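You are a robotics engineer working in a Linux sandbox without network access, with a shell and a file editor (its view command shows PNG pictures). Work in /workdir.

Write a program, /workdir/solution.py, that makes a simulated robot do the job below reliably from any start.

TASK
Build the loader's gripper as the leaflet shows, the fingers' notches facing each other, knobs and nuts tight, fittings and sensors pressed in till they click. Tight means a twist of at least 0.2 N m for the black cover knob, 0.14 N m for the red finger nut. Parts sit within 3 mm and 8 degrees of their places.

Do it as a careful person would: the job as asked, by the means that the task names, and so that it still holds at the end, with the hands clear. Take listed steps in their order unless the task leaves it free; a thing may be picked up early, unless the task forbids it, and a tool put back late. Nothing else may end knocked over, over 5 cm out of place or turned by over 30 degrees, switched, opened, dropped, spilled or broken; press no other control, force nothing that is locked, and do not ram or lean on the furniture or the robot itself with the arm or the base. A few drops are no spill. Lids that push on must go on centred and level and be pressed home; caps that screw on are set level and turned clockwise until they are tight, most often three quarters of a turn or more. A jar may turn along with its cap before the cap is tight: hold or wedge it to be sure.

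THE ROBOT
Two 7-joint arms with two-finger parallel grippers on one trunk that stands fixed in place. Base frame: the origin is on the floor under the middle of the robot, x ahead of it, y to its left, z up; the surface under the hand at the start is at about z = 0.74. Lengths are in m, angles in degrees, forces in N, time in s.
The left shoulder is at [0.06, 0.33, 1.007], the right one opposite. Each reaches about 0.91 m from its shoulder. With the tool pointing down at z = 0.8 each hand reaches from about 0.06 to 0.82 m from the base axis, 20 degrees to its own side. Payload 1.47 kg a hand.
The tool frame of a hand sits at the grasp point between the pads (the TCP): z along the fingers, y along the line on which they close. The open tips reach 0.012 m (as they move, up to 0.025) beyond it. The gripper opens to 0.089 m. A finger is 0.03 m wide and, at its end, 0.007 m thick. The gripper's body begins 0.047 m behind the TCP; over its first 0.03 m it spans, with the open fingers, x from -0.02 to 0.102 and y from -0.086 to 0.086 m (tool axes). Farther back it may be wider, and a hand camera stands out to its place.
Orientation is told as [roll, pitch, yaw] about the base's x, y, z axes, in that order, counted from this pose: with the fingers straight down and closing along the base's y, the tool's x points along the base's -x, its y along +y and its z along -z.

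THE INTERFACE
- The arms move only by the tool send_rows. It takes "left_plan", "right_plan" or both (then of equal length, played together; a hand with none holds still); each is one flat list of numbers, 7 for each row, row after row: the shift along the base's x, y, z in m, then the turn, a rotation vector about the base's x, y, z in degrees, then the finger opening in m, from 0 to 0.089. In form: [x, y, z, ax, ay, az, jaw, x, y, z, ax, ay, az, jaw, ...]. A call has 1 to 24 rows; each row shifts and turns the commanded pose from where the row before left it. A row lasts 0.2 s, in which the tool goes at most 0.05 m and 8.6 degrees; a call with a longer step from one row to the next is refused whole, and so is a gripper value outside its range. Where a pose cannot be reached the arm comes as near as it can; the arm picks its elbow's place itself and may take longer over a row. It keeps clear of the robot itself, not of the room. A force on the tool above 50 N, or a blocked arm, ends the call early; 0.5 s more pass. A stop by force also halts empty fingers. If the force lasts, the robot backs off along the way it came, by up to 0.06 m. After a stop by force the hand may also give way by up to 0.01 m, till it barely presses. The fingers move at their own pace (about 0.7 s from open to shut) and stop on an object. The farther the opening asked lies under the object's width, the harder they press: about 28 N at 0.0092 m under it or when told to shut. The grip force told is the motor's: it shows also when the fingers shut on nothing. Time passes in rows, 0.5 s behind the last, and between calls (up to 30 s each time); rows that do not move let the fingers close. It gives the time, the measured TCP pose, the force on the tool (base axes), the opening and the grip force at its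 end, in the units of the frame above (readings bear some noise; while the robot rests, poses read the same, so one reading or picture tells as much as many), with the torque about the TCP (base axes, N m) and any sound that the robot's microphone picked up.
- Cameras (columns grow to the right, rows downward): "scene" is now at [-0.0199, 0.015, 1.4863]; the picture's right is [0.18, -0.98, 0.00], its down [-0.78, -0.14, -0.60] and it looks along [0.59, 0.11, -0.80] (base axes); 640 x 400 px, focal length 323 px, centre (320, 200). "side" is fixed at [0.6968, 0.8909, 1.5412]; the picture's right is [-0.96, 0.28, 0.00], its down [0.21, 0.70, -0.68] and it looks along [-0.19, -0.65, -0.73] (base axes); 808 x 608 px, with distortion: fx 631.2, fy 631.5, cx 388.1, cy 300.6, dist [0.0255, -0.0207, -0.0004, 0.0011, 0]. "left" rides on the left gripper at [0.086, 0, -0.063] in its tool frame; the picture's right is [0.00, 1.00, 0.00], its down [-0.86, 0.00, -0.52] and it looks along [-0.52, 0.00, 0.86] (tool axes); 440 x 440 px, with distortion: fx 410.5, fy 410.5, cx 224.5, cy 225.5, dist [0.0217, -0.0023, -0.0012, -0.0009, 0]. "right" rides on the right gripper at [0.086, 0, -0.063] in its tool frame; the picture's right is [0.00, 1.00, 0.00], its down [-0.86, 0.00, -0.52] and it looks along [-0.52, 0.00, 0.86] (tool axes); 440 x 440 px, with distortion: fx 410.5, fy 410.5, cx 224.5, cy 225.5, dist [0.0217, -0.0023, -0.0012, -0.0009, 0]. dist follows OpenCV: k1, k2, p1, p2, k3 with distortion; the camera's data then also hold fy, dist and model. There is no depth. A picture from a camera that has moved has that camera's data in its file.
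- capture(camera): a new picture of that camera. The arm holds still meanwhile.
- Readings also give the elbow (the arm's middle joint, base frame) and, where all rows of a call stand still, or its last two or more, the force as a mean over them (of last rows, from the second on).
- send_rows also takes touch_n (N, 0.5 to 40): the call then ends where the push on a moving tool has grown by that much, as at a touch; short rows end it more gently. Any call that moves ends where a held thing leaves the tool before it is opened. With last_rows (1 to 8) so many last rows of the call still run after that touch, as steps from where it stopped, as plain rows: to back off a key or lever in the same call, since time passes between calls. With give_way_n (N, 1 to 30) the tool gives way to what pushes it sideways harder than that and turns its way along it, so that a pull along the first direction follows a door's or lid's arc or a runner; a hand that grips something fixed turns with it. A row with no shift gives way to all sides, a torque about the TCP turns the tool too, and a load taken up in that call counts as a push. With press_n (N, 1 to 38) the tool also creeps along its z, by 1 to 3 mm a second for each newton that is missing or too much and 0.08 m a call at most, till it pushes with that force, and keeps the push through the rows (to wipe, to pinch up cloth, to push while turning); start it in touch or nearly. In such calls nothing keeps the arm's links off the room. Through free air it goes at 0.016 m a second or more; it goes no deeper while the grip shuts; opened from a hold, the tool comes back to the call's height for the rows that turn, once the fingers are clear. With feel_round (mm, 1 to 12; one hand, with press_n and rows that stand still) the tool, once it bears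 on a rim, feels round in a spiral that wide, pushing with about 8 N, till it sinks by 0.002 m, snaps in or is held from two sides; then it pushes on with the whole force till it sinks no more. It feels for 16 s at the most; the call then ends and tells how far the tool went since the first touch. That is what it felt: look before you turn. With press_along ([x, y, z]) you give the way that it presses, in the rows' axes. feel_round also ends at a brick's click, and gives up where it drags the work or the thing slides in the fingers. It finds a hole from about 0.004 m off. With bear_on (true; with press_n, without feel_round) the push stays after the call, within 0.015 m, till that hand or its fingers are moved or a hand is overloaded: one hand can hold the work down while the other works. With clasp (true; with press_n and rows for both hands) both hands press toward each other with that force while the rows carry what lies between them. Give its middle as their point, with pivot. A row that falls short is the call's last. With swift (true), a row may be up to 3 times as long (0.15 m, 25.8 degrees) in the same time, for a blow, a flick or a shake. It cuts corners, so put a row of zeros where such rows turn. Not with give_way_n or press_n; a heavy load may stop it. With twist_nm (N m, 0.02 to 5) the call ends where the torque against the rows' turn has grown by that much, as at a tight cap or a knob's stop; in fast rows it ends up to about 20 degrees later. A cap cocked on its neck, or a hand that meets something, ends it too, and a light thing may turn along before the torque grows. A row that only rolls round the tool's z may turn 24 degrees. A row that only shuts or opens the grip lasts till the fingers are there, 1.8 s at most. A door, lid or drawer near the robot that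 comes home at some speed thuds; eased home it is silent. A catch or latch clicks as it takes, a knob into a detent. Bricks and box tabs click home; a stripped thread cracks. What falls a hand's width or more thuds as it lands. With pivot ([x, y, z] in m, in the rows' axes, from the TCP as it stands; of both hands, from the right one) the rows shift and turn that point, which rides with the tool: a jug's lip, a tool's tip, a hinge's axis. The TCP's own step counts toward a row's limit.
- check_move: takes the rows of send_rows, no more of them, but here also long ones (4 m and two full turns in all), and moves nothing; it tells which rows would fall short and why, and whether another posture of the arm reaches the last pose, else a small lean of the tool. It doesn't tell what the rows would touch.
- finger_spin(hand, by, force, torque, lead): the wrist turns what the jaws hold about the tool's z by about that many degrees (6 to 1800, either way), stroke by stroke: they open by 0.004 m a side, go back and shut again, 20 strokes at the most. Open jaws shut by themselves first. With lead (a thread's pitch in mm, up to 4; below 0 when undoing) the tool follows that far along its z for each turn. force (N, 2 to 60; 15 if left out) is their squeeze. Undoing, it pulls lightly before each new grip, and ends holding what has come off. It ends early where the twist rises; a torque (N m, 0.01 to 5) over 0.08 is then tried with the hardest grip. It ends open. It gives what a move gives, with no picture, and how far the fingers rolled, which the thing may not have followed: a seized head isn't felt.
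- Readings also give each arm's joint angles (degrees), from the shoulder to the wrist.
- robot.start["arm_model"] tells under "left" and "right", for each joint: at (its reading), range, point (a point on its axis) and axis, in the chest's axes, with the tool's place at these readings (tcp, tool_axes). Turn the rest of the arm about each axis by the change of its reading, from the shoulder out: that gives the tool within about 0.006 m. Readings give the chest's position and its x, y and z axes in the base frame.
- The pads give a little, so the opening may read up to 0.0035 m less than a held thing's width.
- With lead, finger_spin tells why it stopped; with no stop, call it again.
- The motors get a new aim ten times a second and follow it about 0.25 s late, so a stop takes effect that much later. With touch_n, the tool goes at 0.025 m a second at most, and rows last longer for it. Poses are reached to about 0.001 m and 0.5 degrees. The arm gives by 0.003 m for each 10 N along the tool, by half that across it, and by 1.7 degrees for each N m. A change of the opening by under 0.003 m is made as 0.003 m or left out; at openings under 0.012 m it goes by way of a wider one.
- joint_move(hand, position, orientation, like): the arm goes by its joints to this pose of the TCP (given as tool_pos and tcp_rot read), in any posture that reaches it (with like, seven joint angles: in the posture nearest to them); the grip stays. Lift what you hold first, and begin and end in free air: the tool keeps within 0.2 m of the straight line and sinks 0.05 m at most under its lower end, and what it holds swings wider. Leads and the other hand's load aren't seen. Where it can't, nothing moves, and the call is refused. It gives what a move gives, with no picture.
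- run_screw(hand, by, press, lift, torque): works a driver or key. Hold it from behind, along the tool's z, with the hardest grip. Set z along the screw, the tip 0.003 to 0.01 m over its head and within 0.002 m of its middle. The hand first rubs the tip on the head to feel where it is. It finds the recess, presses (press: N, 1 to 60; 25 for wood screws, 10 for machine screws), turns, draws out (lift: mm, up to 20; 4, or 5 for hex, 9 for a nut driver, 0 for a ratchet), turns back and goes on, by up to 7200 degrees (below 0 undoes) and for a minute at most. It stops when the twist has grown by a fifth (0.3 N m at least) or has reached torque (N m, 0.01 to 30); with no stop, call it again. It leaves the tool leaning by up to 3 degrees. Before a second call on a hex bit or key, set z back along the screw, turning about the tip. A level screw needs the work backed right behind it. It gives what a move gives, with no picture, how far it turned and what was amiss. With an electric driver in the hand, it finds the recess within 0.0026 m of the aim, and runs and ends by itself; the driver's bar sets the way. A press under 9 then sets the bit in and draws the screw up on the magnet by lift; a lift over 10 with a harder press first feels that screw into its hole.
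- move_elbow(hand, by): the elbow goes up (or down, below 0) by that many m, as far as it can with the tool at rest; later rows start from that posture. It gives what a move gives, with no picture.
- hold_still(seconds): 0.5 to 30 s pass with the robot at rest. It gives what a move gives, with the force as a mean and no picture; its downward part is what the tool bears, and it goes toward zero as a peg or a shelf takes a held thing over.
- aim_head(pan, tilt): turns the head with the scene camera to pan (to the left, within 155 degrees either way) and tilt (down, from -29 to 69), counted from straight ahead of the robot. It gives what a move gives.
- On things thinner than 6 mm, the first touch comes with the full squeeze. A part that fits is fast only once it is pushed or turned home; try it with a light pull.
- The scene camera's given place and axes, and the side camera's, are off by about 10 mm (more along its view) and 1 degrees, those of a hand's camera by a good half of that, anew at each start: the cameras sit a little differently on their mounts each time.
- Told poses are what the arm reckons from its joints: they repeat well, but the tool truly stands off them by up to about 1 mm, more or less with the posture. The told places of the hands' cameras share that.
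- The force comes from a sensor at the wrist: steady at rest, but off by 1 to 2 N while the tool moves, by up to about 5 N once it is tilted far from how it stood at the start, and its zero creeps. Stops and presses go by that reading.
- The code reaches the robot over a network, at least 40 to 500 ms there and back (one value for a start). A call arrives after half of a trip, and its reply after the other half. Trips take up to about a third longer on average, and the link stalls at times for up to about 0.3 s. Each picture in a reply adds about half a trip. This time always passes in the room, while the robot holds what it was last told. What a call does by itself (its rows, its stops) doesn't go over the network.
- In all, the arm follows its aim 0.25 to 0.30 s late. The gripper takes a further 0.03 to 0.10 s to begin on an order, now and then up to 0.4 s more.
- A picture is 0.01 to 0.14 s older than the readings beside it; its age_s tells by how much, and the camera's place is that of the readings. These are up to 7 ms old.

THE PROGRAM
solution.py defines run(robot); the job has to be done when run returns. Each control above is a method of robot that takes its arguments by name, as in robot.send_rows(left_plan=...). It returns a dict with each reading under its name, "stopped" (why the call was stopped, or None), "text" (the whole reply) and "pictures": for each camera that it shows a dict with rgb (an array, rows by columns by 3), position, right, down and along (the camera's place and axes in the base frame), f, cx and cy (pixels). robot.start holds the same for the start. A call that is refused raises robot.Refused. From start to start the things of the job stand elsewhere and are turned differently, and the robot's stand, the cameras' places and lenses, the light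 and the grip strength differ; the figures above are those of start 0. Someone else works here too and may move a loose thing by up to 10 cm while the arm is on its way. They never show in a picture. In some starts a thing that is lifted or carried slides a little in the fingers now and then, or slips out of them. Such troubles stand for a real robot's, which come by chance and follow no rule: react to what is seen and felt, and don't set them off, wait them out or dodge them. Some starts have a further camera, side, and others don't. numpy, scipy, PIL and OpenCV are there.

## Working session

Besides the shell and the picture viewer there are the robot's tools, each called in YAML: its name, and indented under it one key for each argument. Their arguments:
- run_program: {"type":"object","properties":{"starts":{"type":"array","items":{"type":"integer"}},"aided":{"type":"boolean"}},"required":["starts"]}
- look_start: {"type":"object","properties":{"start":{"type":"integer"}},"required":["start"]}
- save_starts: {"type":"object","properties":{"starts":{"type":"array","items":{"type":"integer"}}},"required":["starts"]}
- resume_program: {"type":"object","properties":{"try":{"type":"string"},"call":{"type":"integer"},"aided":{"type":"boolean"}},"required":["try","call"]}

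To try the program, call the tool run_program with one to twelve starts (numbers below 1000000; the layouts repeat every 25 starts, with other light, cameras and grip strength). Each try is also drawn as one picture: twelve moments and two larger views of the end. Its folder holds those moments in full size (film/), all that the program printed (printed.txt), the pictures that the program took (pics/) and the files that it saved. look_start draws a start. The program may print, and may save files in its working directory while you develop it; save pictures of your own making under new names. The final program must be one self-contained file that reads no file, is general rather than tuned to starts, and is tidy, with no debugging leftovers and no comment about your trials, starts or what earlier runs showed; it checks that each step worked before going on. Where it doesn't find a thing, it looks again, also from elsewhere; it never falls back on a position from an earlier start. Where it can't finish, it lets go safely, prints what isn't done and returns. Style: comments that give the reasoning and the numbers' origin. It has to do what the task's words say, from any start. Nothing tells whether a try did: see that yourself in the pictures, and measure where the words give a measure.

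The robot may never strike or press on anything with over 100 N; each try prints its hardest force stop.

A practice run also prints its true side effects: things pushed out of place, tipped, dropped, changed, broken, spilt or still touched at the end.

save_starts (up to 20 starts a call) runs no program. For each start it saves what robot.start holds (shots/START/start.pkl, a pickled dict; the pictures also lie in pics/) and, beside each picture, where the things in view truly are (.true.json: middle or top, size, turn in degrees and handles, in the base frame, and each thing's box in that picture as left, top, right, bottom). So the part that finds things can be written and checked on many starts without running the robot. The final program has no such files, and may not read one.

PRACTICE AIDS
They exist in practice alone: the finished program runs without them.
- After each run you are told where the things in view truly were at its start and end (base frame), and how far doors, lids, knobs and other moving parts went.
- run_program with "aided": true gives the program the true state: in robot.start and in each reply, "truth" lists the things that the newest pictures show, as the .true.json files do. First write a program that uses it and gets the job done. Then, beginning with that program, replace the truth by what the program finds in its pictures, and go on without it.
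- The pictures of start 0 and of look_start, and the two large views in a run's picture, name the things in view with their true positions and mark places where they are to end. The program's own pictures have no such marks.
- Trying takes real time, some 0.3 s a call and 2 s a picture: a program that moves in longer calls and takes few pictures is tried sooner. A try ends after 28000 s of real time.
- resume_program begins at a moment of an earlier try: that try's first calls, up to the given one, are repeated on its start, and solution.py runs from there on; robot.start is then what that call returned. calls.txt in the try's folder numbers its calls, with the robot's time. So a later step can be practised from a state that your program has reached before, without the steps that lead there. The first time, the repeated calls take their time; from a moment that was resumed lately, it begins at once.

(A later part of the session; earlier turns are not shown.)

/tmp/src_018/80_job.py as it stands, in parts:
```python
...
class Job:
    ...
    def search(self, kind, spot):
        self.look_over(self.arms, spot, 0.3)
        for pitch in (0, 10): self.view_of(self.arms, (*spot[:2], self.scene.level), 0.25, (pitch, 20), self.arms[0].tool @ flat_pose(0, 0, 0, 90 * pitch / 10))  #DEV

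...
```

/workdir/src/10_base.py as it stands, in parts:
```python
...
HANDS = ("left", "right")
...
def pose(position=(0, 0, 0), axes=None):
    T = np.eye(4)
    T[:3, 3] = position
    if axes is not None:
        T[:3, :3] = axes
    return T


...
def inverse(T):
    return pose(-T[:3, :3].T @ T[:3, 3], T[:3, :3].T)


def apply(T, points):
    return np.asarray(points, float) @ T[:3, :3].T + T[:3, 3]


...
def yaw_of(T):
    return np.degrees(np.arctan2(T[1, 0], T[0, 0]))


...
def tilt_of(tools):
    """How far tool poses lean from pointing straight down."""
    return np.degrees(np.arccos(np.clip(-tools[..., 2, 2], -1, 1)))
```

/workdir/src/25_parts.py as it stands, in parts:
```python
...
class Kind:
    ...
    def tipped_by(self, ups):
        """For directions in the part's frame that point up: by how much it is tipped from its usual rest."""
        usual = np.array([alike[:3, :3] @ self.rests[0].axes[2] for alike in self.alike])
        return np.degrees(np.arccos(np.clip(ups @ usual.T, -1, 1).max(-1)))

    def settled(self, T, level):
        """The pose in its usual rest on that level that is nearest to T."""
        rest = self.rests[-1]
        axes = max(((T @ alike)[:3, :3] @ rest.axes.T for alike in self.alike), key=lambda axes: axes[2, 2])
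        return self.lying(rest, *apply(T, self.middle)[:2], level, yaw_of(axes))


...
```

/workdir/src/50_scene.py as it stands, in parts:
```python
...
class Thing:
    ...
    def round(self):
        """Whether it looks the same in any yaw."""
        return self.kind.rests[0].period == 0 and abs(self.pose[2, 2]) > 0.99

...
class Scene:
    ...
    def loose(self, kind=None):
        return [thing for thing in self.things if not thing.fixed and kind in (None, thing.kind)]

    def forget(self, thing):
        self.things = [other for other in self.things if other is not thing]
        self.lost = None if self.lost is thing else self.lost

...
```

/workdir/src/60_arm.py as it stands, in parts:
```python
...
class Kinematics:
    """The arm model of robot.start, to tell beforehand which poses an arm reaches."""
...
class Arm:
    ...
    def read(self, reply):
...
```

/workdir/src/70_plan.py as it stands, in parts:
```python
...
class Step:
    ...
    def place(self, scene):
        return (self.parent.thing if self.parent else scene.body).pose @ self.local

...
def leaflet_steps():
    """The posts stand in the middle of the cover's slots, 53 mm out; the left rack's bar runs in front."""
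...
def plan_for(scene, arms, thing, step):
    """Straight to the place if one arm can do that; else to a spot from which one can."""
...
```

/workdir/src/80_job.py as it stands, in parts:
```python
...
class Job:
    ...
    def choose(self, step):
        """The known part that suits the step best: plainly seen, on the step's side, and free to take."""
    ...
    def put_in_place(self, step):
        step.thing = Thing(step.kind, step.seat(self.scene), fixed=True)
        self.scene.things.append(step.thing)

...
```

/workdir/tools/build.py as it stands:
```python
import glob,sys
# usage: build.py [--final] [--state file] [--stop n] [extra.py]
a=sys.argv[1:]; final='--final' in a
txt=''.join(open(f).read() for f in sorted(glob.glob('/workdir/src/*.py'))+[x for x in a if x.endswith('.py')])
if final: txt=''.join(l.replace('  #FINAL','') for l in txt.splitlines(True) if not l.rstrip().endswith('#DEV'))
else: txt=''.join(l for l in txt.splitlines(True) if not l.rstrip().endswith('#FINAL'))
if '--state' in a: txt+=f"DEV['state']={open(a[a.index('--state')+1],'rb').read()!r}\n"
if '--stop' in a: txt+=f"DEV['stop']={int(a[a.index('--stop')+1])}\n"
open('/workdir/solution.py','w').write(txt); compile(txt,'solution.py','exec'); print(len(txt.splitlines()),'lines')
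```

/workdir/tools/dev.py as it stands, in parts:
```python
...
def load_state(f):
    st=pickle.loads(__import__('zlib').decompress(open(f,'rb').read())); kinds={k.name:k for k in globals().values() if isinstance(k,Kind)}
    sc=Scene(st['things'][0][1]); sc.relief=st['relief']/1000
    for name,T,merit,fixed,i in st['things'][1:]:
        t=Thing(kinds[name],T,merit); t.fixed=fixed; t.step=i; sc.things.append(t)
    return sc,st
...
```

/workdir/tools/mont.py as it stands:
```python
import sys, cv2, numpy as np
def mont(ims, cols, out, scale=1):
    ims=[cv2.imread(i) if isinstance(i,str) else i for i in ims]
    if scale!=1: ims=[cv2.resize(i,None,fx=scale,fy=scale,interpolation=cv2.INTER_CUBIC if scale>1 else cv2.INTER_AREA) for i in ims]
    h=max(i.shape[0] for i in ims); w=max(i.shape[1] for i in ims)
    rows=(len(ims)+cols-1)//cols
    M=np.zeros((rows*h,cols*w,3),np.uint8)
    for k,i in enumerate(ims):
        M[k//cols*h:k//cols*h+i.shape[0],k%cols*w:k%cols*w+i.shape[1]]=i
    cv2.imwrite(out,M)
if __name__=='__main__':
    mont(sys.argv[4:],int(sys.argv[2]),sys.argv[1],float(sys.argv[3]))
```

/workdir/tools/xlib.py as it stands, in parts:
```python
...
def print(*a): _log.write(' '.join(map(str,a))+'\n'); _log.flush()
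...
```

```bash
cd /workdir && cat src/20_shape.py src/25_parts.py
```

```text
# --------------------------------------------------------------------------
# Shapes: stacks of prisms and cylinders, given in mm
# --------------------------------------------------------------------------

COLOURS = ("none", "any", "mat", "grey", "light", "dark", "red", "orange", "brass", "blue", "wood")


def rect(x0, x1, y0, y1):
    return np.array([[x0, y0], [x1, y0], [x1, y1], [x0, y1]], float)


def square(side):
    return rect(-side / 2, side / 2, -side / 2, side / 2)


def polar(radii, angles):
    a = np.radians(angles)
    return np.c_[radii * np.cos(a), radii * np.sin(a)]


def in_polygon(corners, x, y):
    inside = np.zeros(x.shape, bool)
    for (ax, ay), (bx, by) in zip(corners, np.roll(corners, -1, 0)):
        if ay != by:
            inside ^= ((ay > y) != (by > y)) & (x < ax + (y - ay) * (bx - ax) / (by - ay))
    return inside


class Solid:
    """A prism (corners) or a cylinder (centre and radius) along z; without a colour, a hole."""

    def __init__(self, outline, radius, z0, z1, colour):
        self.outline, self.radius, self.colour = outline, radius, colour
        low, high = (outline.min(0), outline.max(0)) if radius is None else (outline - radius, outline + radius)
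        self.low, self.high = np.r_[low, z0], np.r_[high, z1]

    def contains(self, points):
        x, y, z = np.moveaxis(points, -1, 0)
        (x0, y0, z0), (x1, y1, z1) = self.low, self.high
        hit = (z > z0) & (z < z1) & (x > x0) & (x < x1) & (y > y0) & (y < y1)
        if self.radius is None:
            hit[hit] = in_polygon(self.outline, x[hit], y[hit])
        else:
            hit[hit] = np.hypot(x[hit] - self.outline[0], y[hit] - self.outline[1]) < self.radius
        return hit


class Shape:
    """A solid, and points along those of its edges that show in a picture.

    `show` names the edges to use: t(op), b(ottom) and s(ides).
    """

    def __init__(self, step=1.5):
        self.step = step
        self.colour = "light"
        self.solids = []
        self.points = np.zeros((0, 3))
        self.tangents = np.zeros((0, 3))
        self.limbs = []

    def paint(self, colour):
        """Sets the colour of the solids that follow."""
        self.colour = colour
        return self

    def count(self, length):
        return max(1, int(round(length / self.step)))

    def add_edge(self, points, tangents):
        self.points = np.r_[self.points, points * MM]
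        self.tangents = np.r_[self.tangents, np.broadcast_to(tangents, points.shape)]

    def line(self, a, b):
        a, b = np.array(a, float), np.array(b, float)
        n = self.count(np.linalg.norm(b - a))
        self.add_edge(a + np.outer((np.arange(n) + 0.5) / n, b - a), unit(b - a))
        return self

    def ring(self, radius, z, at=(0, 0)):
        n = max(12, self.count(2 * np.pi * radius))
        spokes = polar(1.0, np.arange(n) * 360 / n)
        self.add_edge(np.c_[at + radius * spokes, np.full(n, z)],
                      np.c_[-spokes[:, 1], spokes[:, 0], np.zeros(n)])
        return self

    def prism(self, corners, z0, z1, show="t", hole=False):
        self.solids.append(Solid(corners * MM, None, z0 * MM, z1 * MM, None if hole else self.colour))
        for a, b in zip(corners, np.roll(corners, -1, 0)):
            for key, z in (("t", z1), ("b", z0)):
                if key in show:
                    self.line((*a, z), (*b, z))
            if "s" in show:
                self.line((*a, z0), (*a, z1))
        return self

    def cylinder(self, radius, z0, z1, show="t", hole=False, at=(0, 0)):
        centre = np.array(at, float) * MM
        self.solids.append(Solid(centre, radius * MM, z0 * MM, z1 * MM, None if hole else self.colour))
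        for key, z in (("t", z1), ("b", z0)):
            if key in show:
                self.ring(radius, z, at)
        if "s" in show:
            n = self.count(z1 - z0)
            self.limbs.append((centre, radius * MM, (z0 + (z1 - z0) * (np.arange(n) + 0.5) / n) * MM))
        return self

    def edges(self, eye):
        """Edge points and tangents; the outline of a cylinder depends on the eye."""
        points, tangents = [self.points], [self.tangents]
        for centre, radius, heights in self.limbs:
            to_eye = eye[:2] - centre
            bearing = np.degrees(np.arctan2(to_eye[1], to_eye[0]))
            half = np.degrees(np.arccos(min(1.0, radius / np.linalg.norm(to_eye))))
            for xy in centre + polar(radius, [bearing - half, bearing + half]):
                points.append(np.c_[np.tile(xy, (len(heights), 1)), heights])
                tangents.append(np.tile(UP, (len(heights), 1)))
        return np.concatenate(points), np.concatenate(tangents)

    def contains(self, points):
        inside = np.zeros(points.shape[:-1], bool)
        for solid in self.solids:
            inside = inside | solid.contains(points) if solid.colour else inside & ~solid.contains(points)
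        return inside

    def bounds(self):
        solids = [solid for solid in self.solids if solid.colour]
        return np.array([np.min([s.low for s in solids], 0), np.max([s.high for s in solids], 0)])

    def with_all_edges(self):
        """The same solid for a part that may lie any way up."""
        twin, (low, high) = Shape(self.step), self.bounds()
        for solid in self.solids:
            z0, z1 = max(solid.low[2], low[2] - 0.01 * MM) / MM, min(solid.high[2], high[2] + 0.01 * MM) / MM
            hole = not solid.colour
            show = "tb" if hole or len(solid.outline) > 8 else "tbs"
            if solid.radius is None:
                twin.prism(solid.outline / MM, z0, z1, show, hole)
            else:
                twin.cylinder(solid.radius / MM, z0, z1, show, hole, solid.outline / MM)
        return twin

    def skin(self, step):
        """Points of a grid that lie just under the surface, and their colours."""
        faces = np.array([(s.low + 0.1 * MM, s.high - 0.1 * MM) for s in self.solids if s.colour]).reshape(-1, 3)
        spans = [np.union1d(np.arange(at.min(), at.max(), step), at) for at in faces.T]
        grid = np.stack(np.meshgrid(*spans, indexing="ij"), -1)
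        inside = self.contains(grid)
        points = grid[inside & ~ndimage.binary_erosion(inside)]
        colours = np.zeros(len(points), int)
        for solid in self.solids:
            if solid.colour:
                colours[solid.contains(points)] = COLOURS.index(solid.colour)
        return points, colours


class Stack:
    """Shapes at fixed poses, which are fitted as one."""

    def __init__(self, members):
        self.members = members

    def edges(self, eye):
        edges = [(T, *shape.edges(apply(inverse(T), eye))) for shape, T in self.members]
        return (np.concatenate([apply(T, points) for T, points, _ in edges]),
                np.concatenate([tangents @ T[:3, :3].T for T, _, tangents in edges]))

    def contains(self, points):
        return np.any([shape.contains(apply(inverse(T), points)) for shape, T in self.members], 0)


# --------------------------------------------------------------------------
# The kit. Sizes (mm) were measured in close-ups of the hand cameras; as edges
# are bevelled, they are the sizes at which the edges show.
# --------------------------------------------------------------------------

def toothed(count, root, tip, root_half, tip_half):
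    """Outline of a gear or star; a tooth's half-widths are shares of the pitch."""
    angles = np.add.outer(np.arange(count), [-root_half, -tip_half, tip_half, root_half]) * 360 / count
    return polar(np.tile([root, tip, tip, root], count), angles.ravel())


def spins(step):
    return [pose(axes=turn((0, 0, angle))) for angle in np.arange(0, 360, step)]


def with_flips(turns, thickness):
    """Adds the same turns for a flat part lying on its other face."""
    return turns + [T @ pose((0, 0, thickness * MM), turn((180, 0, 0))) for T in turns]


class Rest:
    """A way to lie on a level surface: how the part is tipped, and after what yaw it looks the same."""

    def __init__(self, tip=(0, 0, 0), period=360, lift=0.0):
        self.axes, self.period, self.lift = turn(tip), period, lift * MM


class Grip:
    """Where the pads go: the middle of the gripped faces, the bearings of the closing line
    in the part's xy plane, the width, and how far the tips reach past the middle, at best and at least."""

    def __init__(self, middle, bearings, width, depth, least):
        self.middle, self.width = np.array(middle) * MM, width * MM
        self.lines = np.c_[polar(1.0, np.array(bearings, float)), np.zeros(len(bearings))]
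        self.depth, self.least = depth * MM, least * MM


class Kind:
    """`alike` lists the poses, relative to a place, that all count as sitting in that place."""

    def __init__(self, name, shape, rests, grip=None, alike=(np.eye(4),)):
        self.name, self.shape, self.rests, self.grip, self.alike = name, shape, rests, grip, alike
        low, high = shape.bounds()
        self.middle, self.radius = (low + high) / 2, np.linalg.norm(high - low) / 2
        self.grain = float(np.clip(self.radius / 55, 0.7 * MM, 2 * MM))
        self.skin, self.colours = shape.skin(self.grain)
        self.main_colour = COLOURS[np.bincount(self.colours).argmax()]
        self.tumbled_shape = shape.with_all_edges()

    def lying(self, rest, x, y, level, yaw):
        """The pose of the part at rest on that level, its middle over (x, y)."""
        middle = rest.axes @ self.middle
        foot = (self.skin @ rest.axes[2]).min() - 0.1 * MM
        return flat_pose(x, y, level + rest.lift, yaw) @ pose((-middle[0], -middle[1], -foot), rest.axes)

    def tipped_by(self, ups):
        """For directions in the part's frame that point up: by how much it is tipped from its usual rest."""
        usual = np.array([alike[:3, :3] @ self.rests[0].axes[2] for alike in self.alike])
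        return np.degrees(np.arccos(np.clip(ups @ usual.T, -1, 1).max(-1)))

    def settled(self, T, level):
        """The pose in its usual rest on that level that is nearest to T."""
        rest = self.rests[-1]
        axes = max(((T @ alike)[:3, :3] @ rest.axes.T for alike in self.alike), key=lambda axes: axes[2, 2])
        return self.lying(rest, *apply(T, self.middle)[:2], level, yaw_of(axes))


def body_shape():
    """Origin on the table under the pin; the manifold lies toward -x."""
    shape = Shape(2.5).paint("grey").prism(rect(-71.6, 41.6, -134.6, 134.6), 0, 7.6)
    for x, y in itertools.product((-62, 32), (-125, 125)):
        shape.cylinder(5.1, 7, 9.7, at=(x, y))
    shape.prism(rect(-66.85, -29, -99.9, 99.9), 7, 30, "").prism(rect(-29.8, 29.8, -114.7, 114.7), 7, 47.7)
    shape.line((-66.85, -99.9, 30), (-66.85, 99.9, 30))
    shape.prism(rect(-23.66, 23.66, -70.14, 70.14), 36.2, 47.71, "tb", hole=True)
    shape.step = 1.0
    for side in (-1, 1):
        shape.line((-66.85, side * 99.9, 30), (-30, side * 99.9, 30))
        shape.cylinder(5.07, 18, 30.01, hole=True, at=(-50, side * 26))
        shape.cylinder(6.3, 18, 30.01, hole=True, at=(-50, side * 80))
        shape.cylinder(3.92, 47, 62, "s", at=(0, side * 98)).cylinder(2.96, 62, 63.2, at=(0, side * 98))
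    return shape.cylinder(4.05, 36, 57, "s").cylinder(3.03, 57, 58.2)


def rack_shape():
    """Origin under the post; the toothed bar runs toward -x."""
    corners = np.array([(13.6, -22.67), (13.6, 22.67), (-87.7, 22.67), (-87.7, 12.35), (-13.6, 12.35), (-13.6, -22.67)])
    shape = Shape(1.2).prism(corners, 0, 11.3, "")
    for i, z in itertools.product((0, 1, 2, 4, 5), (0, 11.3)):  # the toothed side gives no straight edge
        shape.line((*corners[i], z), (*corners[(i + 1) % 6], z))
    shape.prism(rect(-10.66, 10.66, -11.1, 11.1), 11, 19.5).prism(square(13.52), 19, 44.5, "ts")
    return shape.cylinder(2.97, 44, 54, "s").cylinder(2.0, 54, 55)


def cover_shape():
    shape = Shape(2.0).prism(rect(-112.8, 112.8, -29.1, 29.1), 0, 6).cylinder(9, -1, 6.01, hole=True)
    for side in (-1, 1):
        shape.prism(rect(side * 37.6, side * 68.3, -11.75, 11.75), -1, 6.01, hole=True)
        shape.cylinder(4.4, -1, 6.01, hole=True, at=(side * 98, 0))
    return shape


def plug_shape(colour, radius):
    """The 12 mm plug of a sensor or fitting, with its chamfered end at the origin."""
    return Shape(0.8).paint(colour).cylinder(radius - 0.9, 0, 1.3, "b").cylinder(radius, 1.2, 12.3, "s")


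ON_SIDE, UPSIDE_DOWN = (0, 90, 0), (180, 0, 0)
ALL_ROUND = range(0, 180, 15)
FINGER_OUTLINE = np.array([(13.7, 19.76), (-38.6, 19.76), (-38.6, 19), (-19.75, 0),
                           (-38.6, -19), (-38.6, -19.76), (13.7, -19.76)])

BODY = Kind("body", body_shape(), [Rest()])
HOLDER = Kind("wooden holder", Shape(2.5).paint("wood").prism(rect(-95, 95, -19, 19), 0, 18), [Rest(period=180)])
TRESTLE = Kind(
    "trestle",
    Shape(2.0).paint("wood").prism(rect(-84, -72, -24, 24), 0, 14).prism(rect(72, 84, -24, 24), 0, 14)
    .prism(rect(-72, 72, -8, 8), 0, 4),
    [Rest(period=180)])
PINION = Kind(
    "pinion",
    Shape(0.8).paint("brass").prism(toothed(14, 9, 11.6, 0.36, 0.13), 0, 11.2, "")
    .cylinder(8.44, 11, 27.7, "ts").cylinder(4.4, -1, 27.71, hole=True),
    [Rest(period=0)], Grip((0, 0, 21), ALL_ROUND, 17, 7, 0), spins(15))
RACK = Kind("rack", rack_shape(), [Rest()], Grip((0, 0, 34), (0, 90), 14, 11, 2))
COVER = Kind(
    "cover", cover_shape(), [Rest(period=180, lift=14), Rest(period=180)],  # on its trestle, or flat
    Grip((0, 0, 3), (90,), 58.5, 5, 0), with_flips(spins(180), 6))
KNOB = Kind(
    "knob",
    Shape(0.8).paint("dark").cylinder(10, 0, 5, "").prism(toothed(8, 12.1, 15, 0.38, 0.125), 4.5, 15.6)
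    .cylinder(4.22, -1, 15.61, hole=True),
    [Rest(period=45)], Grip((0, 0, 10), np.arange(22.5, 180, 45), 28.5, 5.5, -1), spins(15))
RISER = Kind(
    "riser", Shape(0.8).paint("blue").prism(square(25.8), 0, 11.9, "tbs").prism(square(15.45), -1, 11.91, hole=True),
    [Rest(period=90)], Grip((0, 0, 6), (0, 90), 26, 4, -2.5), with_flips(spins(90), 11.9))
FINGER = Kind(
    "notched finger", Shape(1.0).prism(FINGER_OUTLINE, 0, 14, "tb").prism(square(15.07), -1, 14.01, hole=True),
    [Rest()], Grip((-6, 0, 7), (90,), 40, 4.5, -2), with_flips(spins(360), 14))
NUT = Kind(
    "nut",
    Shape(0.8).paint("red").cylinder(9.2, 0, 4.5, "").cylinder(11.75, 4, 15.8, "ts").cylinder(3.6, -1, 15.81, hole=True),
    [Rest(period=0)], Grip((0, 0, 10), ALL_ROUND, 24, 5.5, -1), spins(15))
SENSOR = Kind(
    "sensor",
    plug_shape("grey", 5.97).cylinder(5.53, 35, 42.3, "ts").paint("orange").cylinder(8.49, 12.15, 36, "tbs"),
    [Rest(ON_SIDE)], Grip((0, 0, 28), ALL_ROUND, 17, 7, 3), spins(10))
FITTING = Kind(
    "fitting",
    plug_shape("brass", 4.72).prism(polar(9.4, np.arange(30, 360, 60)), 12.2, 24.75, "tbs")
    .paint("blue").cylinder(6.8, 24.7, 30.85, "ts"),
    [Rest(ON_SIDE)], Grip((0, 0, 22), ALL_ROUND, 18.8, 6.5, 3), spins(10))
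WOODEN_KINDS = (HOLDER, TRESTLE)
LOOSE_KINDS = (PINION, RACK, COVER, KNOB, RISER, FINGER, NUT, SENSOR, FITTING)
```

```bash
cd /workdir && cat src/50_scene.py src/55_hunt.py
```

```text
# --------------------------------------------------------------------------
# What is where, and what room there is for the hand
# --------------------------------------------------------------------------

TABLE = 0.74  # the level that the task gives; the calibration refines it
MAP_CORNER, MAP_SIZE, CELL = np.array([0.1, -0.9]), (720, 1200), 1.5 * MM
COARSE = 3  # cells of the map to one cell of the relief
RELIEF_LEVELS = np.array([0, 10, 20, 30, 45, 60, 80, 100, 125, 150, 180, 210, 240, 270]) * MM
TALLEST = 0.29  # the leaflet, an A3 sheet that leans back


def box_points(box, step):
    """Points on the faces of a box."""
    spans = [np.linspace(a, b, int(abs(b - a) / step) + 2) for a, b in np.transpose(box)]
    grid = np.stack(np.meshgrid(*spans, indexing="ij"), -1)
    faces = np.ones(grid.shape[:3], bool)
    faces[1:-1, 1:-1, 1:-1] = False
    return grid[faces]


@functools.cache
def hand_points(narrow, wide):
    """Tool-frame points on the fingers as they move between two openings, and on the rest of the hand."""
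    fingers = [box_points(box, 3.5 * MM) for width in {narrow, wide} for box in finger_boxes(width)]
    tip, knuckle = tip_reach(narrow) / MM, wide / MM / 2 + 50
    boxes = [((-16, -knuckle, tip - 95), (16, knuckle, tip - 58)),
             ((-24, -52, -75), (24, 52, -44)), ((-38, -52, -155), (38, 52, -72)),  # the gripper's body
             ((-57, -18, -120), (-33, 18, -80)),  # its plug
             ((30, -15, -100), (110, 15, -55)),  # the camera on its bracket
             ((-50, -50, -290), (50, 50, -160))]  # the wrist
    return np.concatenate(fingers), np.concatenate([box_points(np.array(box) * MM, 14 * MM) for box in boxes])


def cells_of(points):
    index = ((points[..., :2] - MAP_CORNER) / CELL).astype(int)
    return np.clip(index[..., 0], 0, MAP_SIZE[0] - 1), np.clip(index[..., 1], 0, MAP_SIZE[1] - 1)


class Heights:
    """A height map, widened by three margins: for fingertips, for the hand, and for travel."""

    def __init__(self, heights, floor):
        self.exact = cv2.morphologyEx(heights, cv2.MORPH_CLOSE, np.ones((3, 3), np.uint8))  # fills gaps in the skins
        self.tight, self.loose, wide = (cv2.dilate(self.exact, disc(n)) for n in (1, 6, 12))
        self.wide = np.maximum(wide, np.float32(floor))

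    @staticmethod
    def gaps(heights, poses, points):
        """For each pose, how far the points stay above the map."""
        poses, gaps = np.asarray(poses, np.float32), [np.zeros(0)]
        for first in range(0, len(poses), 500):
            placed = apply_each(poses[first:first + 500], points.astype(np.float32))
            gaps.append((placed[..., 2] - heights[cells_of(placed)]).min(1))
        return np.concatenate(gaps)

    def safe_levels(self, path, points):
        """Heights along a path of tool poses that keep the points 12 mm over everything."""
        moves = np.linalg.norm(np.diff(path[:, :2, 3], axis=0), axis=1)
        swings = 0.1 * np.linalg.norm(np.diff(path[:, :3, 0], axis=0), axis=1)  # of the camera, 0.1 m out
        run = np.cumsum(np.r_[0, moves + swings])
        # The ends may lie close beside something tall, which the arm then need not rise over.
        at_ends = np.minimum(run, run[-1] - run) < 0.03
        gaps = self.gaps(self.wide, path, points)
        gaps[at_ends] = np.maximum(gaps[at_ends], self.gaps(self.tight, path[at_ends], points) - 0.05)
        needed = path[:, 2, 3] + 0.012 - gaps
        needed[[0, -1]] = np.maximum(needed, path[:, 2, 3])[[0, -1]]
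        # One rise and one descent; the arm cuts corners, so neither is steeper than 45 degrees.
        levels = np.minimum(np.maximum.accumulate(needed), np.maximum.accumulate(needed[::-1])[::-1])
        return (levels - np.abs(run[:, None] - run)).max(1)

    def crowding(self, tools, narrow, wide):
        """0 where the hand has room, 1 where the fingers come near something, infinite where it collides."""
        fingers, rest = hand_points(narrow, wide)
        fits = (self.gaps(self.tight, tools, fingers) > 0.5 * MM) & (self.gaps(self.loose, tools, rest) > 4 * MM)
        return np.where(fits, self.gaps(self.loose, tools, fingers) < 0, np.inf)

    def room(self, level):
        """A map of the distance to the nearest thing that stands on the mat."""
        return cv2.distanceTransform((self.tight < level + MM).astype(np.uint8), cv2.DIST_L2, 5) * CELL


class Thing:
    def __init__(self, kind, pose, merit=1.0, fixed=False, tumbled=False):
        self.kind, self.pose, self.merit = kind, pose, merit
        self.fixed = fixed  # part of the bench or of the assembly
        self.tumbled = tumbled  # not in its usual rest on the mat
        self.shape = kind.tumbled_shape if tumbled else kind.shape

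    @property
    def middle(self):
        return apply(self.pose, self.kind.middle)

    @property
    def round(self):
        """Whether it looks the same in any yaw."""
        return self.kind.rests[0].period == 0 and abs(self.pose[2, 2]) > 0.99

    def same_as(self, other):
        return self.kind is other.kind and np.linalg.norm(other.middle - self.middle) < 0.8 * self.kind.radius

    def whole_in(self, view):
        return view.shows(view.project(apply(self.pose, self.kind.skin))).mean() > 0.9


class Scene:
    """Known things, and a relief of whatever else hides the mat."""

    def __init__(self, body):
        self.body = Thing(BODY, body, fixed=True)
        self.level = body[2, 3]
        self.things = [self.body]
        self.lost = None  # a part that is out of hand, as a Thing at the pose last known
        self.misses = []  # tool poses at which a grasp has failed
        index = np.indices((MAP_SIZE[0] // COARSE, MAP_SIZE[1] // COARSE)).reshape(2, -1).T
        self.ground = MAP_CORNER + (index + 0.5) * CELL * COARSE
        self.relief = np.full(len(self.ground), TALLEST)

    def loose(self, kind=None):
        return [thing for thing in self.things if not thing.fixed and kind in (None, thing.kind)]

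    def forget(self, thing):
        self.things = [other for other in self.things if other is not thing]
        self.lost = None if self.lost is thing else self.lost

    def ill_fame(self, tool):
        """An extra cost for a tool pose like one at which the fingers have failed."""
        return 8 * sum(np.less(apart(tool, miss), (0.01, 8)).all() for miss in self.misses)

    def solids(self, without=(), error=np.eye(4)):
        return [(thing.kind.shape, error @ thing.pose) for thing in self.things if thing.fixed and thing not in without]

    def heights(self, without=None):
        relief = self.relief.astype(np.float32).reshape(MAP_SIZE[0] // COARSE, -1)
        relief = cv2.medianBlur(relief, 3)  # scratches and grain are no obstacles
        ahead, aside = np.moveaxis(self.ground.reshape(*relief.shape, 2) - self.body.pose[:2, 3], -1, 0)
        # Tall things stand in a row behind the body. What hides the mat elsewhere is a part
        # (55 mm at the most), or lies past the table's edge.
        relief[ahead < 0.11] = relief[ahead < 0.11].clip(0, 0.055)
        # The leaflet, straight behind the body, leans back by 0.14 m over its height of 0.28 m.
        foot = np.maximum.accumulate(np.where(relief == 0, ahead, -1), 0)
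        slope = ndimage.maximum_filter1d(0.005 + 2.2 * (ahead - foot), 13, 1)
        behind = (ahead >= 0.11) & (np.abs(aside) < 0.35)
        relief[behind] = np.minimum(relief, np.maximum(slope, 0.03))[behind]
        heights = np.kron(relief, np.ones((COARSE, COARSE), np.float32)) + np.float32(self.level)
        for thing in self.things:
            if thing is not without:
                points = apply(thing.pose, thing.kind.skin)
                np.maximum.at(heights, cells_of(points), points[:, 2].astype(np.float32))
        # Someone may shift a loose part unseen, so travel stays over the tallest of them everywhere.
        tops = [apply(thing.pose, thing.kind.skin)[:, 2].max() for thing in self.loose()]
        floor = min(max(tops, default=self.level), self.level + 0.055)
        # A part that has not been found yet may lie on top of the assembly, which is 0.1 m high.
        return Heights(heights, self.level + 0.13 if self.lost and self.lost not in self.things else floor)

    def carve(self, view):
        """The space between the camera and the mat, or a known thing, is free of anything else."""
        clear = view.masks["mat"].copy()
        for thing in self.things:
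            clear |= silhouette(view, thing.kind, thing.pose, 5)
        for height in RELIEF_LEVELS[RELIEF_LEVELS < view.eye[2] - self.level - 0.1]:
            cells = np.flatnonzero(self.relief > height)
            pixels = view.project(np.c_[self.ground[cells], np.full(len(cells), self.level + height)])
            shown = view.shows(pixels)
            u, v = np.round(pixels[shown]).astype(int).T
            self.relief[cells[shown][clear[v, u]]] = height

    def detect(self, view, kinds):
        """The things of these kinds that lie on the mat in this view."""
        pixel = (view.eye[2] - self.level) / view.focal[0]
        # No part is over 60 mm wide: anything that holds an 80 mm disc is the leaflet or the floor.
        depth = cv2.distanceTransform((~view.masks["mat"]).astype(np.uint8), cv2.DIST_L2, 5)
        ignored = ndimage.distance_transform_edt(depth * pixel < 0.04) * pixel < 0.04 if depth.max() * pixel > 0.04 \
            else np.zeros(depth.shape, bool)
        for thing in self.things:
            if thing.fixed or thing.kind not in kinds:
                ignored |= silhouette(view, thing.kind, thing.pose, 2)
        found = []
        while kinds:  # another pass finds things that touch one of their own colour
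            seen = []
            for kind in kinds:
                for score, rest, T in Finder(view, kind, self.level, ignored).candidates():
                    if score > 0.3:
                        slack = (5, 5, 0, 0, 0, 10 * (rest.period > 0))
                        T = fit(view, kind.shape, T, pose(apply(T, kind.middle)), slack, 3 * MM, self.solids())
                        seen.append(Thing(kind, T, score * support_of(view, kind.shape, T, self.solids())[0]))
                        log("      seen", kind.name, seen[-1].middle * 1000, yaw_of(T), score, seen[-1].merit)  #DEV
            kinds = set()
            for thing in sorted(seen, key=lambda thing: -thing.merit):
                own = silhouette(view, thing.kind, thing.pose, 0)
                if thing.merit > 0.2 and (own & ignored).sum() < 0.4 * own.sum():
                    found.append(thing)
                    kinds.add(thing.kind)
                    ignored |= grown(own, 3)
        return found

    def refit(self, view, thing):
        """The support and pose of a loose thing that is known to within a few millimetres."""
        shape, others = thing.shape, self.solids([thing])
        T = fit(view, shape, thing.pose, pose(thing.middle), (3, 3, 0, 0, 0, 0 if thing.round else 4), 3 * MM, others)
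        return support_of(view, shape, T, others)[0], T

    def notice(self, view, kinds=LOOSE_KINDS, newer=True):
        """Updates the things from a view that looks down; returns those taken over from it.

        A thing seen whole in a `newer` view replaces its old record; else the clearer sight wins.
        """
        found = self.detect(view, kinds)
        for thing in self.loose() if newer else ():
            if thing.whole_in(view) and not any(thing.same_as(other) for other in found):
                support, T = self.refit(view, thing)  # glare may bleach a part, but its edges stay
                if support > 0.6:
                    found.append(Thing(thing.kind, T, thing.merit))
                    continue
            own = silhouette(view, thing.kind, thing.pose, 0) & ~view.blocked
            if own.sum() > 100 and view.masks["mat"][own].mean() > 0.75:
                self.things.remove(thing)  # only mat lies there now
        for thing in found:
            twins = [other for other in self.loose() if thing.same_as(other)]
            if newer and thing.whole_in(view) or all(thing.merit > other.merit for other in twins):
                self.things = [other for other in self.things if other not in twins] + [thing]
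        return [thing for thing in found if thing in self.things]

    def reckoning_error(self, view, spot, held=()):
        """Where the view shows the body, against where it is known to be: the arm's error around a spot."""
        others = self.solids([self.body]) + list(held)
        seen = fit(view, BODY.shape, self.body.pose, pose(spot), (1, 1, 0.7, 0.15, 0.15, 0.2), 2.5 * MM, others)
        error = seen @ inverse(self.body.pose)  #DEV
        log("    error", (apply(error, spot) - spot) * 1000, turn_vector(error[:3, :3]), support_of(view, BODY.shape, seen, others))  #DEV
        log_fit(view, BODY, seen)  #DEV
        return seen @ inverse(self.body.pose)

    def strays(self, view, kind):
        """Spots where the view shows enough of a kind's colour that no known thing accounts for."""
        stray = view.masks[kind.main_colour] & ~view.blocked
        for thing in self.things:
            stray &= ~silhouette(view, thing.kind, thing.pose, 4)
        _, _, stats, centres = cv2.connectedComponentsWithStats(stray.astype(np.uint8))
        areas = stats[1:, cv2.CC_STAT_AREA] * ((view.eye[2] - self.level) / view.focal[0] / kind.radius) ** 2
        return [view.on_level(centre, self.level + 0.01)[0] for centre in centres[1:][(areas > 0.3) & (areas < 3)]]


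def find_body(view):
    """The support and pose of the likeliest body in a view that looks down; the camera may be uncalibrated."""
    best = (0.0, None)
    for score, _, T in Finder(view, BODY, TABLE, np.zeros_like(view.blocked)).candidates():
        if score > 0.3:
            starts = [(x, 0, 0, 0, 0, yaw) for x in (-6, 0, 6) for yaw in (0, 180)]
            frame = pose(apply(T, BODY.middle), T[:3, :3])
            support, T = best_fit(view, BODY.shape, T, frame, (10, 10, 8, 1, 1, 3), 6 * MM, starts)
            log("      body", T[:3, 3] * 1000, yaw_of(T), score, support)  #DEV
            best = max(best, (support * score ** 0.5, T), key=lambda entry: entry[0])
    return best


def calibrate(sightings, body):
    """The body's pose and each camera's mount that best explain the sightings.

    A sighting is (hand, told camera pose, pose of the body in the camera's frame).
    """
    corners = box_corners(BODY.shape.bounds())

    def unpack(x):
        return nudged(body, (*x[:3], 0, 0, x[3])), {hand: nudged(np.eye(4), x[4 + 6 * i:10 + 6 * i])
                                                  for i, hand in enumerate(HANDS)}

    def misfit(x):
        T, mounts = unpack(x)
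        errors = [(apply(told @ mounts[hand] @ seen, corners) - apply(T, corners)).ravel() / MM
                  for hand, told, seen in sightings]
        # Height is the weakest direction, so it leans on the table's given level.
        return np.concatenate(errors + [[5 * (T[2, 3] - TABLE) / MM], 0.02 * x[4:]])

    x = optimize.least_squares(misfit, np.zeros(16), loss="soft_l1").x
    log("calibration", x, "rms", misfit(x)[:-13].reshape(-1, 24).std(1))  #DEV
    return unpack(x)


# --------------------------------------------------------------------------
# Finding a part that has fallen: it may lie any way up, on the mat or on the assembly
# --------------------------------------------------------------------------

def spread_directions(count):
    """Unit vectors spread evenly over the sphere, a golden angle apart."""
    z = (2 * np.arange(count) + 1) / count - 1
    return np.c_[polar(np.sqrt(1 - z * z), np.arange(count) * 137.5), z]


SIGHT_LINES = spread_directions(150)


@functools.cache
def aspects(kind):
    """For each line of sight: samples of the edges and faces that show, and how much of each there is."""
    shape, table = kind.tumbled_shape, []
    for line in SIGHT_LINES:
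        eye = kind.middle + 0.25 * line
        points, tangents = shape.edges(eye)
        lengths = np.cumsum(np.linalg.norm(np.cross(tangents, line), axis=1) * ~shape.contains(rays_to(eye, points)).any(1))
        edges = np.searchsorted(lengths, (np.arange(72) + 0.5) / 72 * lengths[-1])
        nearest_first = np.argsort(-kind.skin @ line)
        across = np.round(kind.skin[nearest_first] @ np.linalg.svd([line])[2][1:].T / (2 * kind.grain))
        front = nearest_first[np.unique(across @ (1, 1000), return_index=True)[1]]
        faces = front[np.random.default_rng(0).permutation(len(front))[:48]]
        table.append((points[edges], tangents[edges], lengths[-1], kind.skin[faces], kind.colours[faces], len(front)))
    points, tangents, lengths, faces, colours, areas = map(np.array, zip(*table))
    return points, tangents, lengths / lengths.mean(), faces, colours, areas / areas.mean()


class Evidence:
    """What a view shows of a kind's colours and of edges, apart from the known things."""

    def __init__(self, scene, kind, view):
        self.view, self.kind, masks = view, kind, view.masks
        # Distance in whole mm, with the colour in its last digits, so that one minimum finds both.
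        nearest = np.full(view.blocked.shape, 1e6, np.float32)
        known_edges = np.zeros(view.contrast.shape, bool)
        for thing in scene.things:
            points = apply(thing.pose, thing.kind.skin)
            pixels = np.round(view.project(points)).astype(int)
            shown = view.shows(pixels, 0)
            coded = np.round(np.linalg.norm(points - view.eye, axis=1) / MM) * 100 + thing.kind.colours
            np.minimum.at(nearest, tuple(pixels[shown].T[::-1]), coded[shown].astype(np.float32))
            if shown.any():
                _, _, pixels, normals = visible_edges(view, thing.shape, thing.pose, scene.solids([thing]))
                for side in (-1, 0, 1):
                    known_edges[((facing(normals) + side) % 8, *np.round(pixels).astype(int).T[::-1])] = True
        distance, known = np.divmod(cv2.erode(nearest, disc(2)).astype(int), 100)
        self.depth = np.where(view.blocked, 0, distance * MM)
        self.depth[[0, -1]] = self.depth[:, [0, -1]] = 0  # points outside the picture count as hidden

        self.colours = np.zeros((len(COLOURS), *known.shape), np.float32)
        for index in np.unique(kind.colours):
            name = COLOURS[index]
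            own = masks["grey" if name == "light" else name]  # metal is light only where it faces up
            expected = (known == index) | (known == COLOURS.index("grey")) & (name in ("light", "dark"))
            self.colours[index] = np.where(own, ~grown(expected, 2), np.where(masks["mat"], -1.0, -0.6))

        sharp = view.contrast.clip(0) * np.array([~grown(layer, 2) for layer in known_edges])
        self.edges = {spread: np.array([cv2.GaussianBlur(cv2.dilate(layer, disc(spread)), (0, 0), 0.3 + 0.7 * spread)
                                        for layer in sharp]) for spread in (0, 1, 3)}

    def lookup(self, points):
        """The points' pixels, their rows and columns, and which of the points nothing known hides."""
        pixels = self.view.project(points)
        u, v = np.moveaxis(np.clip(np.round(pixels).astype(int), 0, np.array(self.depth.shape[::-1]) - 1), -1, 0)
        return pixels, v, u, np.linalg.norm(points - self.view.eye, axis=-1) < self.depth[v, u] + 5 * MM

    def promise(self, points):
        """Up to 1 where the kind's colour shows around a point, down to -1 over the bare mat."""
        size = self.kind.radius * self.view.focal[0] / np.linalg.norm(points.mean(0) - self.view.eye)
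        _, v, u, shown = self.lookup(points)
        return cv2.GaussianBlur(self.colours[COLOURS.index(self.kind.main_colour)], (0, 0), 0.25 * size)[v, u] * shown

    def scores(self, poses, spread):
        """How well the view bears out the part at each pose, its edges to within `spread` pixels."""
        eyes = np.einsum("nji,nj->ni", poses[:, :3, :3], self.view.eye - poses[:, :3, 3]) - self.kind.middle
        which = (eyes @ SIGHT_LINES.T).argmax(1)
        points, tangents, lengths, faces, colours, areas = (column[which] for column in aspects(self.kind))
        pixels, v, u, shown = self.lookup(apply_each(poses, points))
        along = self.view.project(apply_each(poses, points + tangents * MM)) - pixels
        outline = ((self.edges[spread][facing(along[..., ::-1] * (1, -1)), v, u] - 0.2) * shown).mean(1)
        _, v, u, shown = self.lookup(apply_each(poses, faces))
        return 2 * outline * lengths + 0.7 * (self.colours[colours, v, u] * shown).mean(1) * areas


class Hunt:
    """Scatters guesses of a lost part's pose and lets the best of them climb, in several views at once."""

    def __init__(self, scene, kind, views):
        self.kind, self.views, self.others = kind, views, scene.solids()
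        self.heights = scene.heights().exact
        self.evidence = [Evidence(scene, kind, view) for view in views]
        self.random = np.random.default_rng(0)

    def scores(self, poses, spread):
        return np.concatenate([np.mean([evidence.scores(poses[first:first + 2000], spread) for evidence in self.evidence], 0)
                               for first in range(0, len(poses), 2000)])

    def placed(self, middles, axes):
        poses = np.tile(np.eye(4), (len(axes), 1, 1))
        poses[:, :3, :3], poses[:, :3, 3] = axes, middles - axes @ self.kind.middle
        return poses

    def guesses(self, last, reach, count=6000):
        """Poses that rest on the map: as the part was last known, in its usual rest, and any way up."""
        spots = last.middle + self.random.uniform(-reach, reach, (20 * count, 3))
        spots[:, 2] = self.heights[cells_of(spots)] + 8 * MM
        odds = np.exp(4 * np.mean([evidence.promise(spots) for evidence in self.evidence], 0))
        spots = np.r_[last.middle + self.random.normal(0, 0.012, (count, 3)),
                      self.random.choice(spots, 3 * count, p=odds / odds.sum())]
        yaws = turn(np.outer(self.random.uniform(0, 360, count), UP))
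        axes = np.r_[np.tile(last.pose[:3, :3], (2 * count, 1, 1)), yaws @ self.kind.rests[0].axes]
        axes = turn(self.random.normal(0, 1, (len(axes), 3)) * self.random.uniform(0, 25, (len(axes), 1))) @ axes
        poses = self.placed(spots, np.r_[axes, Rotation.from_quat(self.random.normal(0, 1, (count, 4))).as_matrix()])
        return raised(poses, -Heights.gaps(self.heights, poses, self.kind.skin[::len(self.kind.skin) // 150]))

    def climb(self, poses, step, spread, tries):
        """Moves each pose to the best of some tries that shift its rim by about `step`; gives the scores too."""
        noise = self.random.normal(0, 0.6, (len(poses), tries, 6)) * step
        noise[:, 0] = 0
        noise, poses = noise.reshape(-1, 6), np.repeat(poses, tries, 0)
        middles = apply_each(poses, self.kind.middle[None])[:, 0] + noise[:, :3]
        poses = self.placed(middles, turn(np.degrees(1.5 * noise[:, 3:] / self.kind.radius)) @ poses[:, :3, :3])
        scores = self.scores(poses, spread).reshape(-1, tries)
        return poses[np.arange(len(scores)) * tries + scores.argmax(1)], scores.max(1)

    def polish(self, T):
        for reach in (4, 3, 2, 2, 1.5, 1.5):
            frame, rows = pose(apply(T, self.kind.middle)), []
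            for view in self.views:
                _, points, pixels, normals = visible_edges(view, self.kind.tumbled_shape, T, self.others)
                rows.append((edge_slopes(view, apply(T, points), normals, frame), *find_edges(view, pixels, normals, reach)))
            step = robust_step(*map(np.concatenate, zip(*rows)), reach, np.zeros(6), np.array([2.0, 2, 2, 5, 5, 5]))
            T = nudged(frame, step) @ inverse(frame) @ T
        return T

    def find(self, last, reach):
        """The likeliest pose within `reach` of where the part was last known, as a Thing."""
        poses = self.guesses(last, reach)
        scores = self.scores(poses, 3)
        for count, step, spread in ((500, 6, 3), (300, 5, 3), (200, 4, 3), (120, 3, 3), (80, 2, 1), (40, 1.5, 1), (16, 1, 1)):
            poses = poses[np.argsort(-scores)[:count]]
            for _ in range(3):
                poses, scores = self.climb(poses, step * MM, spread, 10 + 600 // count)
        poses = np.r_[poses, [self.polish(T) for T in poses]]
        scores = self.scores(poses, 0)
        return Thing(self.kind, poses[scores.argmax()], scores.max(), tumbled=True)
```

```bash
cd /workdir && cat > tools/plan_test.py <<'EOF'
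exec(open('/workdir/tools/dev.py').read())
class FakeArm:
    def __init__(s,hand,kin):
        s.hand=hand; s.kinematics=Kinematics.__new__(Kinematics); vars(s.kinematics).update(kin)
def setup(f):
    sc,st=load_state(f); arms=[FakeArm(h,a['kin']) for h,a in zip(HANDS,st['arms'])]
    steps=leaflet_steps()
    for t in sc.things[1:]:
        if t.step>=0: steps[t.step].thing=t
    return sc,arms,steps
def describe(plan,thing):
    if not plan.arm: return 'NONE'
    tool=thing.pose@plan.grasp.taking
    return f"{plan.arm.hand} final={plan.final} shove={plan.shoves} cost={plan.cost:.1f} tilt={tilt_of(tool):.0f} yaw={yaw_of(tool):.0f} open={plan.grasp.opening*1000:.0f} tool={(tool[:3,3]*1000).round()} goal={(apply(plan.goal,thing.kind.middle)*1000).round()} tipped={thing.kind.tipped_by(plan.goal[2,:3]):.0f} endtilt={tilt_of(plan.goal@plan.grasp.local):.0f}"
EOF
cat > /tmp/t1.py <<'EOF'
exec(open('/workdir/tools/plan_test.py').read())
import glob
for f,i in (('runs/018_start15/state13.z',13),('runs/018_start20/state13.z',13),('runs/018_start12/state2.z',2)):
    sc,arms,steps=setup(f)
    for t in sc.loose(steps[i].kind):
        t0=time.time(); p=plan_for(sc,arms,t,steps[i]); print(f,t.kind.name,(t.middle*1000).round(),round(yaw_of(t.pose)),describe(p,t),round(time.time()-t0,1))
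print(sorted(glob.glob('runs/018_start23/state*')))
EOF
python3 /tmp/t1.py
```

```text
runs/018_start15/state13.z fitting [696.  -5. 748.] -108 left final=False shove=True cost=2.7 tilt=0 yaw=-15 open=0 tool=[681. -29. 773.] goal=[714.  62. 748.] tipped=0 endtilt=0 2.5
runs/018_start20/state13.z fitting [539. 258. 748.] -89 left final=False shove=True cost=4.1 tilt=0 yaw=120 open=0 tool=[553. 272. 777.] goal=[401. 177. 748.] tipped=0 endtilt=0 1.5
runs/018_start12/state2.z rack [593. 141. 767.] 117 right final=True shove=False cost=2.1 tilt=10 yaw=-63 open=26 tool=[577. 173. 790.] goal=[ 620. -116.  804.] tipped=0 endtilt=10 0.2
['runs/018_start23/state0.z', 'runs/018_start23/state1.z', 'runs/018_start23/state2.z', 'runs/018_start23/state3.z']
```

```bash
cd /workdir && ls runs | tr '\n' ' '; cat > /tmp/t2.py <<'EOF'
exec(open('/workdir/tools/plan_test.py').read())
import glob,sys,re
files={}
for f in sorted(glob.glob('runs/01[5-9]_start*/state0.z')):
    files[int(re.search(r'start(\d+)',f).group(1))%25]=f
half=int(sys.argv[1])
for lay in sorted(files)[half::2]:
    try: sc,arms,steps=setup(files[lay])
    except Exception as e: print(lay,'load',e); continue
    job=Job.__new__(Job); job.scene,job.arms,job.steps=sc,arms,steps
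    t0=time.time(); notes=[]
    for step in steps:
        for k in range(5):
            if not sc.loose(step.kind): notes.append(f'{step.name}: missing'); break
            thing,plan=job.choose(step)
            if not plan.arm: notes.append(f'{step.name}: NONE at {(thing.middle*1000).round()}'); sc.forget(thing); break
            if plan.final:
                if plan.cost>8: notes.append(f'{step.name}: {describe(plan,thing)}')
                step.alike=inverse(step.place(sc))@plan.goal; sc.forget(thing); break
            notes.append(f'{step.name}: '+('shove' if plan.shoves else 'via')+f' {plan.cost:.0f}')
            thing.pose=step.kind.settled(plan.goal,sc.level)
        job.put_in_place(step)
    print(lay,files[lay],round(time.time()-t0),notes,flush=True)
EOF
export OMP_NUM_THREADS=1 OPENBLAS_NUM_THREADS=1; (python3 /tmp/t2.py 0 > /tmp/o0 2>&1 & python3 /tmp/t2.py 1 > /tmp/o1 2>&1; wait); cat /tmp/o0 /tmp/o1
```

```text
003_start0 004_start0 005_start0 006_start0 007_start0 008_start24 008_start3 008_start4 009_start0 009_start4 010_start0 010_start1 010_start2 010_start21 010_start24 010_start5 010_start6 010_start7 011_start1 011_start4 012_start1 013_start1 014_start1 015_start1 016_start10 016_start2 016_start3 016_start5 016_start6 016_start7 016_start8 016_start9 017_start10 018_start11 018_start12 018_start13 018_start14 018_start15 018_start16 018_start17 018_start18 018_start19 018_start20 018_start22 018_start23 2 runs/016_start2/state0.z 8 ['left nut: via 1', 'right nut: via 2', 'left fitting: left final=True shove=False cost=8.2 tilt=60 yaw=20 open=31 tool=[ 381. -270.  768.] goal=[569.  76. 773.] tipped=90 endtilt=30', 'right fitting: via 16', 'left sensor: right final=True shove=False cost=9.7 tilt=50 yaw=-170 open=29 tool=[ 529. -156.  770.]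 goal=[569. 130. 779.] tipped=90 endtilt=40']
5 runs/016_start5/state0.z 11 ['left rack: via 4', 'right knob: via 2', 'left fitting: via 9', 'right fitting: via 8', 'right sensor: right final=True shove=False cost=8.9 tilt=60 yaw=-26 open=23 tool=[ 715. -450.  768.] goal=[ 570. -130.  779.] tipped=90 endtilt=30']
7 runs/016_start7/state0.z 10 ['left nut: via 2', 'left fitting: via 8', 'right fitting: via 8', 'left sensor: via 9', 'right sensor: right final=True shove=False cost=8.4 tilt=60 yaw=144 open=29 tool=[ 385. -268.  768.] goal=[ 571. -131.  779.] tipped=90 endtilt=30']
9 runs/016_start9/state0.z 7 ['left fitting: via 15', 'right fitting: left final=True shove=False cost=8.8 tilt=60 yaw=-26 open=31 tool=[ 408. -271.  768.] goal=[570.  24. 773.] tipped=90 endtilt=30', 'left sensor: left final=True shove=False cost=9.0 tilt=50 yaw=-66 open=23 tool=[738. 120. 770.] goal=[569. 130. 779.] tipped=90 endtilt=40', 'right sensor: via 20']
11 runs/018_start11/state0.z 5 ['left fitting: via 11', 'left sensor: left final=True shove=False cost=9.1 tilt=50 yaw=-82 open=29 tool=[ 573. -280.  773.] goal=[571.  30. 779.] tipped=90 endtilt=40']
13 runs/018_start13/state0.z 10 ['left fitting: via 8', 'left fitting: right final=True shove=False cost=8.2 tilt=60 yaw=-60 open=31 tool=[440.  18. 768.] goal=[570. 127. 773.] tipped=90 endtilt=30', 'right fitting: via 8', 'left sensor: via 23', 'right sensor: via 7']
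15 runs/018_start15/state0.z 12 ['left nut: via 2', 'left fitting: via 13', 'right fitting: shove 3', 'right fitting: via 9', 'left sensor: via 7']
17 runs/018_start17/state0.z 5 ['left fitting: via 8']
19 runs/018_start19/state0.z 6 ['right fitting: right final=True shove=False cost=8.9 tilt=60 yaw=52 open=31 tool=[ 588. -363.  768.] goal=[570. -76. 773.] tipped=90 endtilt=30']
22 runs/018_start22/state0.z 9 ['right notched finger: via 9', 'left fitting: via 11', 'left sensor: via 8']
3 runs/016_start3/state0.z 8 ['left knob: via 3', 'left fitting: via 8', 'right fitting: via 17', 'left sensor: right final=True shove=False cost=8.0 tilt=50 yaw=-95 open=29 tool=[ 575. -294.  770.] goal=[621.  30. 779.] tipped=90 endtilt=40']
6 runs/016_start6/state0.z 7 ['left fitting: via 18', 'right fitting: right final=True shove=False cost=8.8 tilt=60 yaw=96 open=31 tool=[ 399. -330.  768.] goal=[569.  25. 773.] tipped=90 endtilt=30', 'left sensor: via 7']
8 runs/016_start8/state0.z 7 ['right notched finger: via 3', 'right fitting: via 10', 'right sensor: right final=True shove=False cost=8.4 tilt=50 yaw=38 open=29 tool=[ 626. -459.  770.] goal=[ 570. -181.  779.] tipped=90 endtilt=40']
10 runs/016_start10/state0.z 4 ['right fitting: left final=True shove=False cost=8.8 tilt=60 yaw=-29 open=31 tool=[ 405. -315.  768.] goal=[570. -75. 773.] tipped=90 endtilt=30', 'right sensor: right final=True shove=False cost=8.9 tilt=50 yaw=97 open=23 tool=[ 643. -298.  770.] goal=[ 570. -129.  779.] tipped=90 endtilt=40']
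12 runs/018_start12/state0.z 5 ['left fitting: right final=True shove=False cost=9.4 tilt=60 yaw=69 open=31 tool=[ 647. -283.  768.] goal=[570. -74. 773.] tipped=90 endtilt=30', 'right fitting: right final=True shove=False cost=8.4 tilt=60 yaw=-33 open=31 tool=[ 627. -459.  768.] goal=[ 569. -126.  773.] tipped=90 endtilt=30', 'right sensor: via 7']
14 runs/018_start14/state0.z 5 ['left fitting: via 8', 'right sensor: left final=True shove=False cost=8.0 tilt=60 yaw=-93 open=29 tool=[ 368. -284.  768.] goal=[571. -80. 779.] tipped=90 endtilt=30']
16 runs/018_start16/state0.z 11 ['left nut: via 2', 'left fitting: via 9', 'right fitting: via 8', 'left sensor: via 7', 'right sensor: via 7']
18 runs/018_start18/state0.z 4 ['left fitting: right final=True shove=False cost=8.8 tilt=60 yaw=121 open=31 tool=[ 395. -271.  768.] goal=[570. -23. 773.] tipped=90 endtilt=30']
20 runs/018_start20/state0.z 12 ['left nut: via 3', 'right nut: via 1', 'left fitting: via 9', 'right fitting: shove 4', 'right fitting: right final=True shove=False cost=8.8 tilt=60 yaw=95 open=31 tool=[412. 202. 768.] goal=[570. 124. 773.] tipped=90 endtilt=30', 'right sensor: right final=True shove=False cost=8.2 tilt=50 yaw=-38 open=29 tool=[ 766. -307.  770.] goal=[570.  70. 779.] tipped=90 endtilt=40']
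23 runs/018_start23/state0.z 5 ['left fitting: via 8', 'right fitting: right final=True shove=False cost=8.2 tilt=60 yaw=84 open=31 tool=[587. -79. 768.] goal=[570. 124. 773.] tipped=90 endtilt=30']
```

```bash
cd /workdir && python3 tools/build.py
```

```text
2450 lines
```

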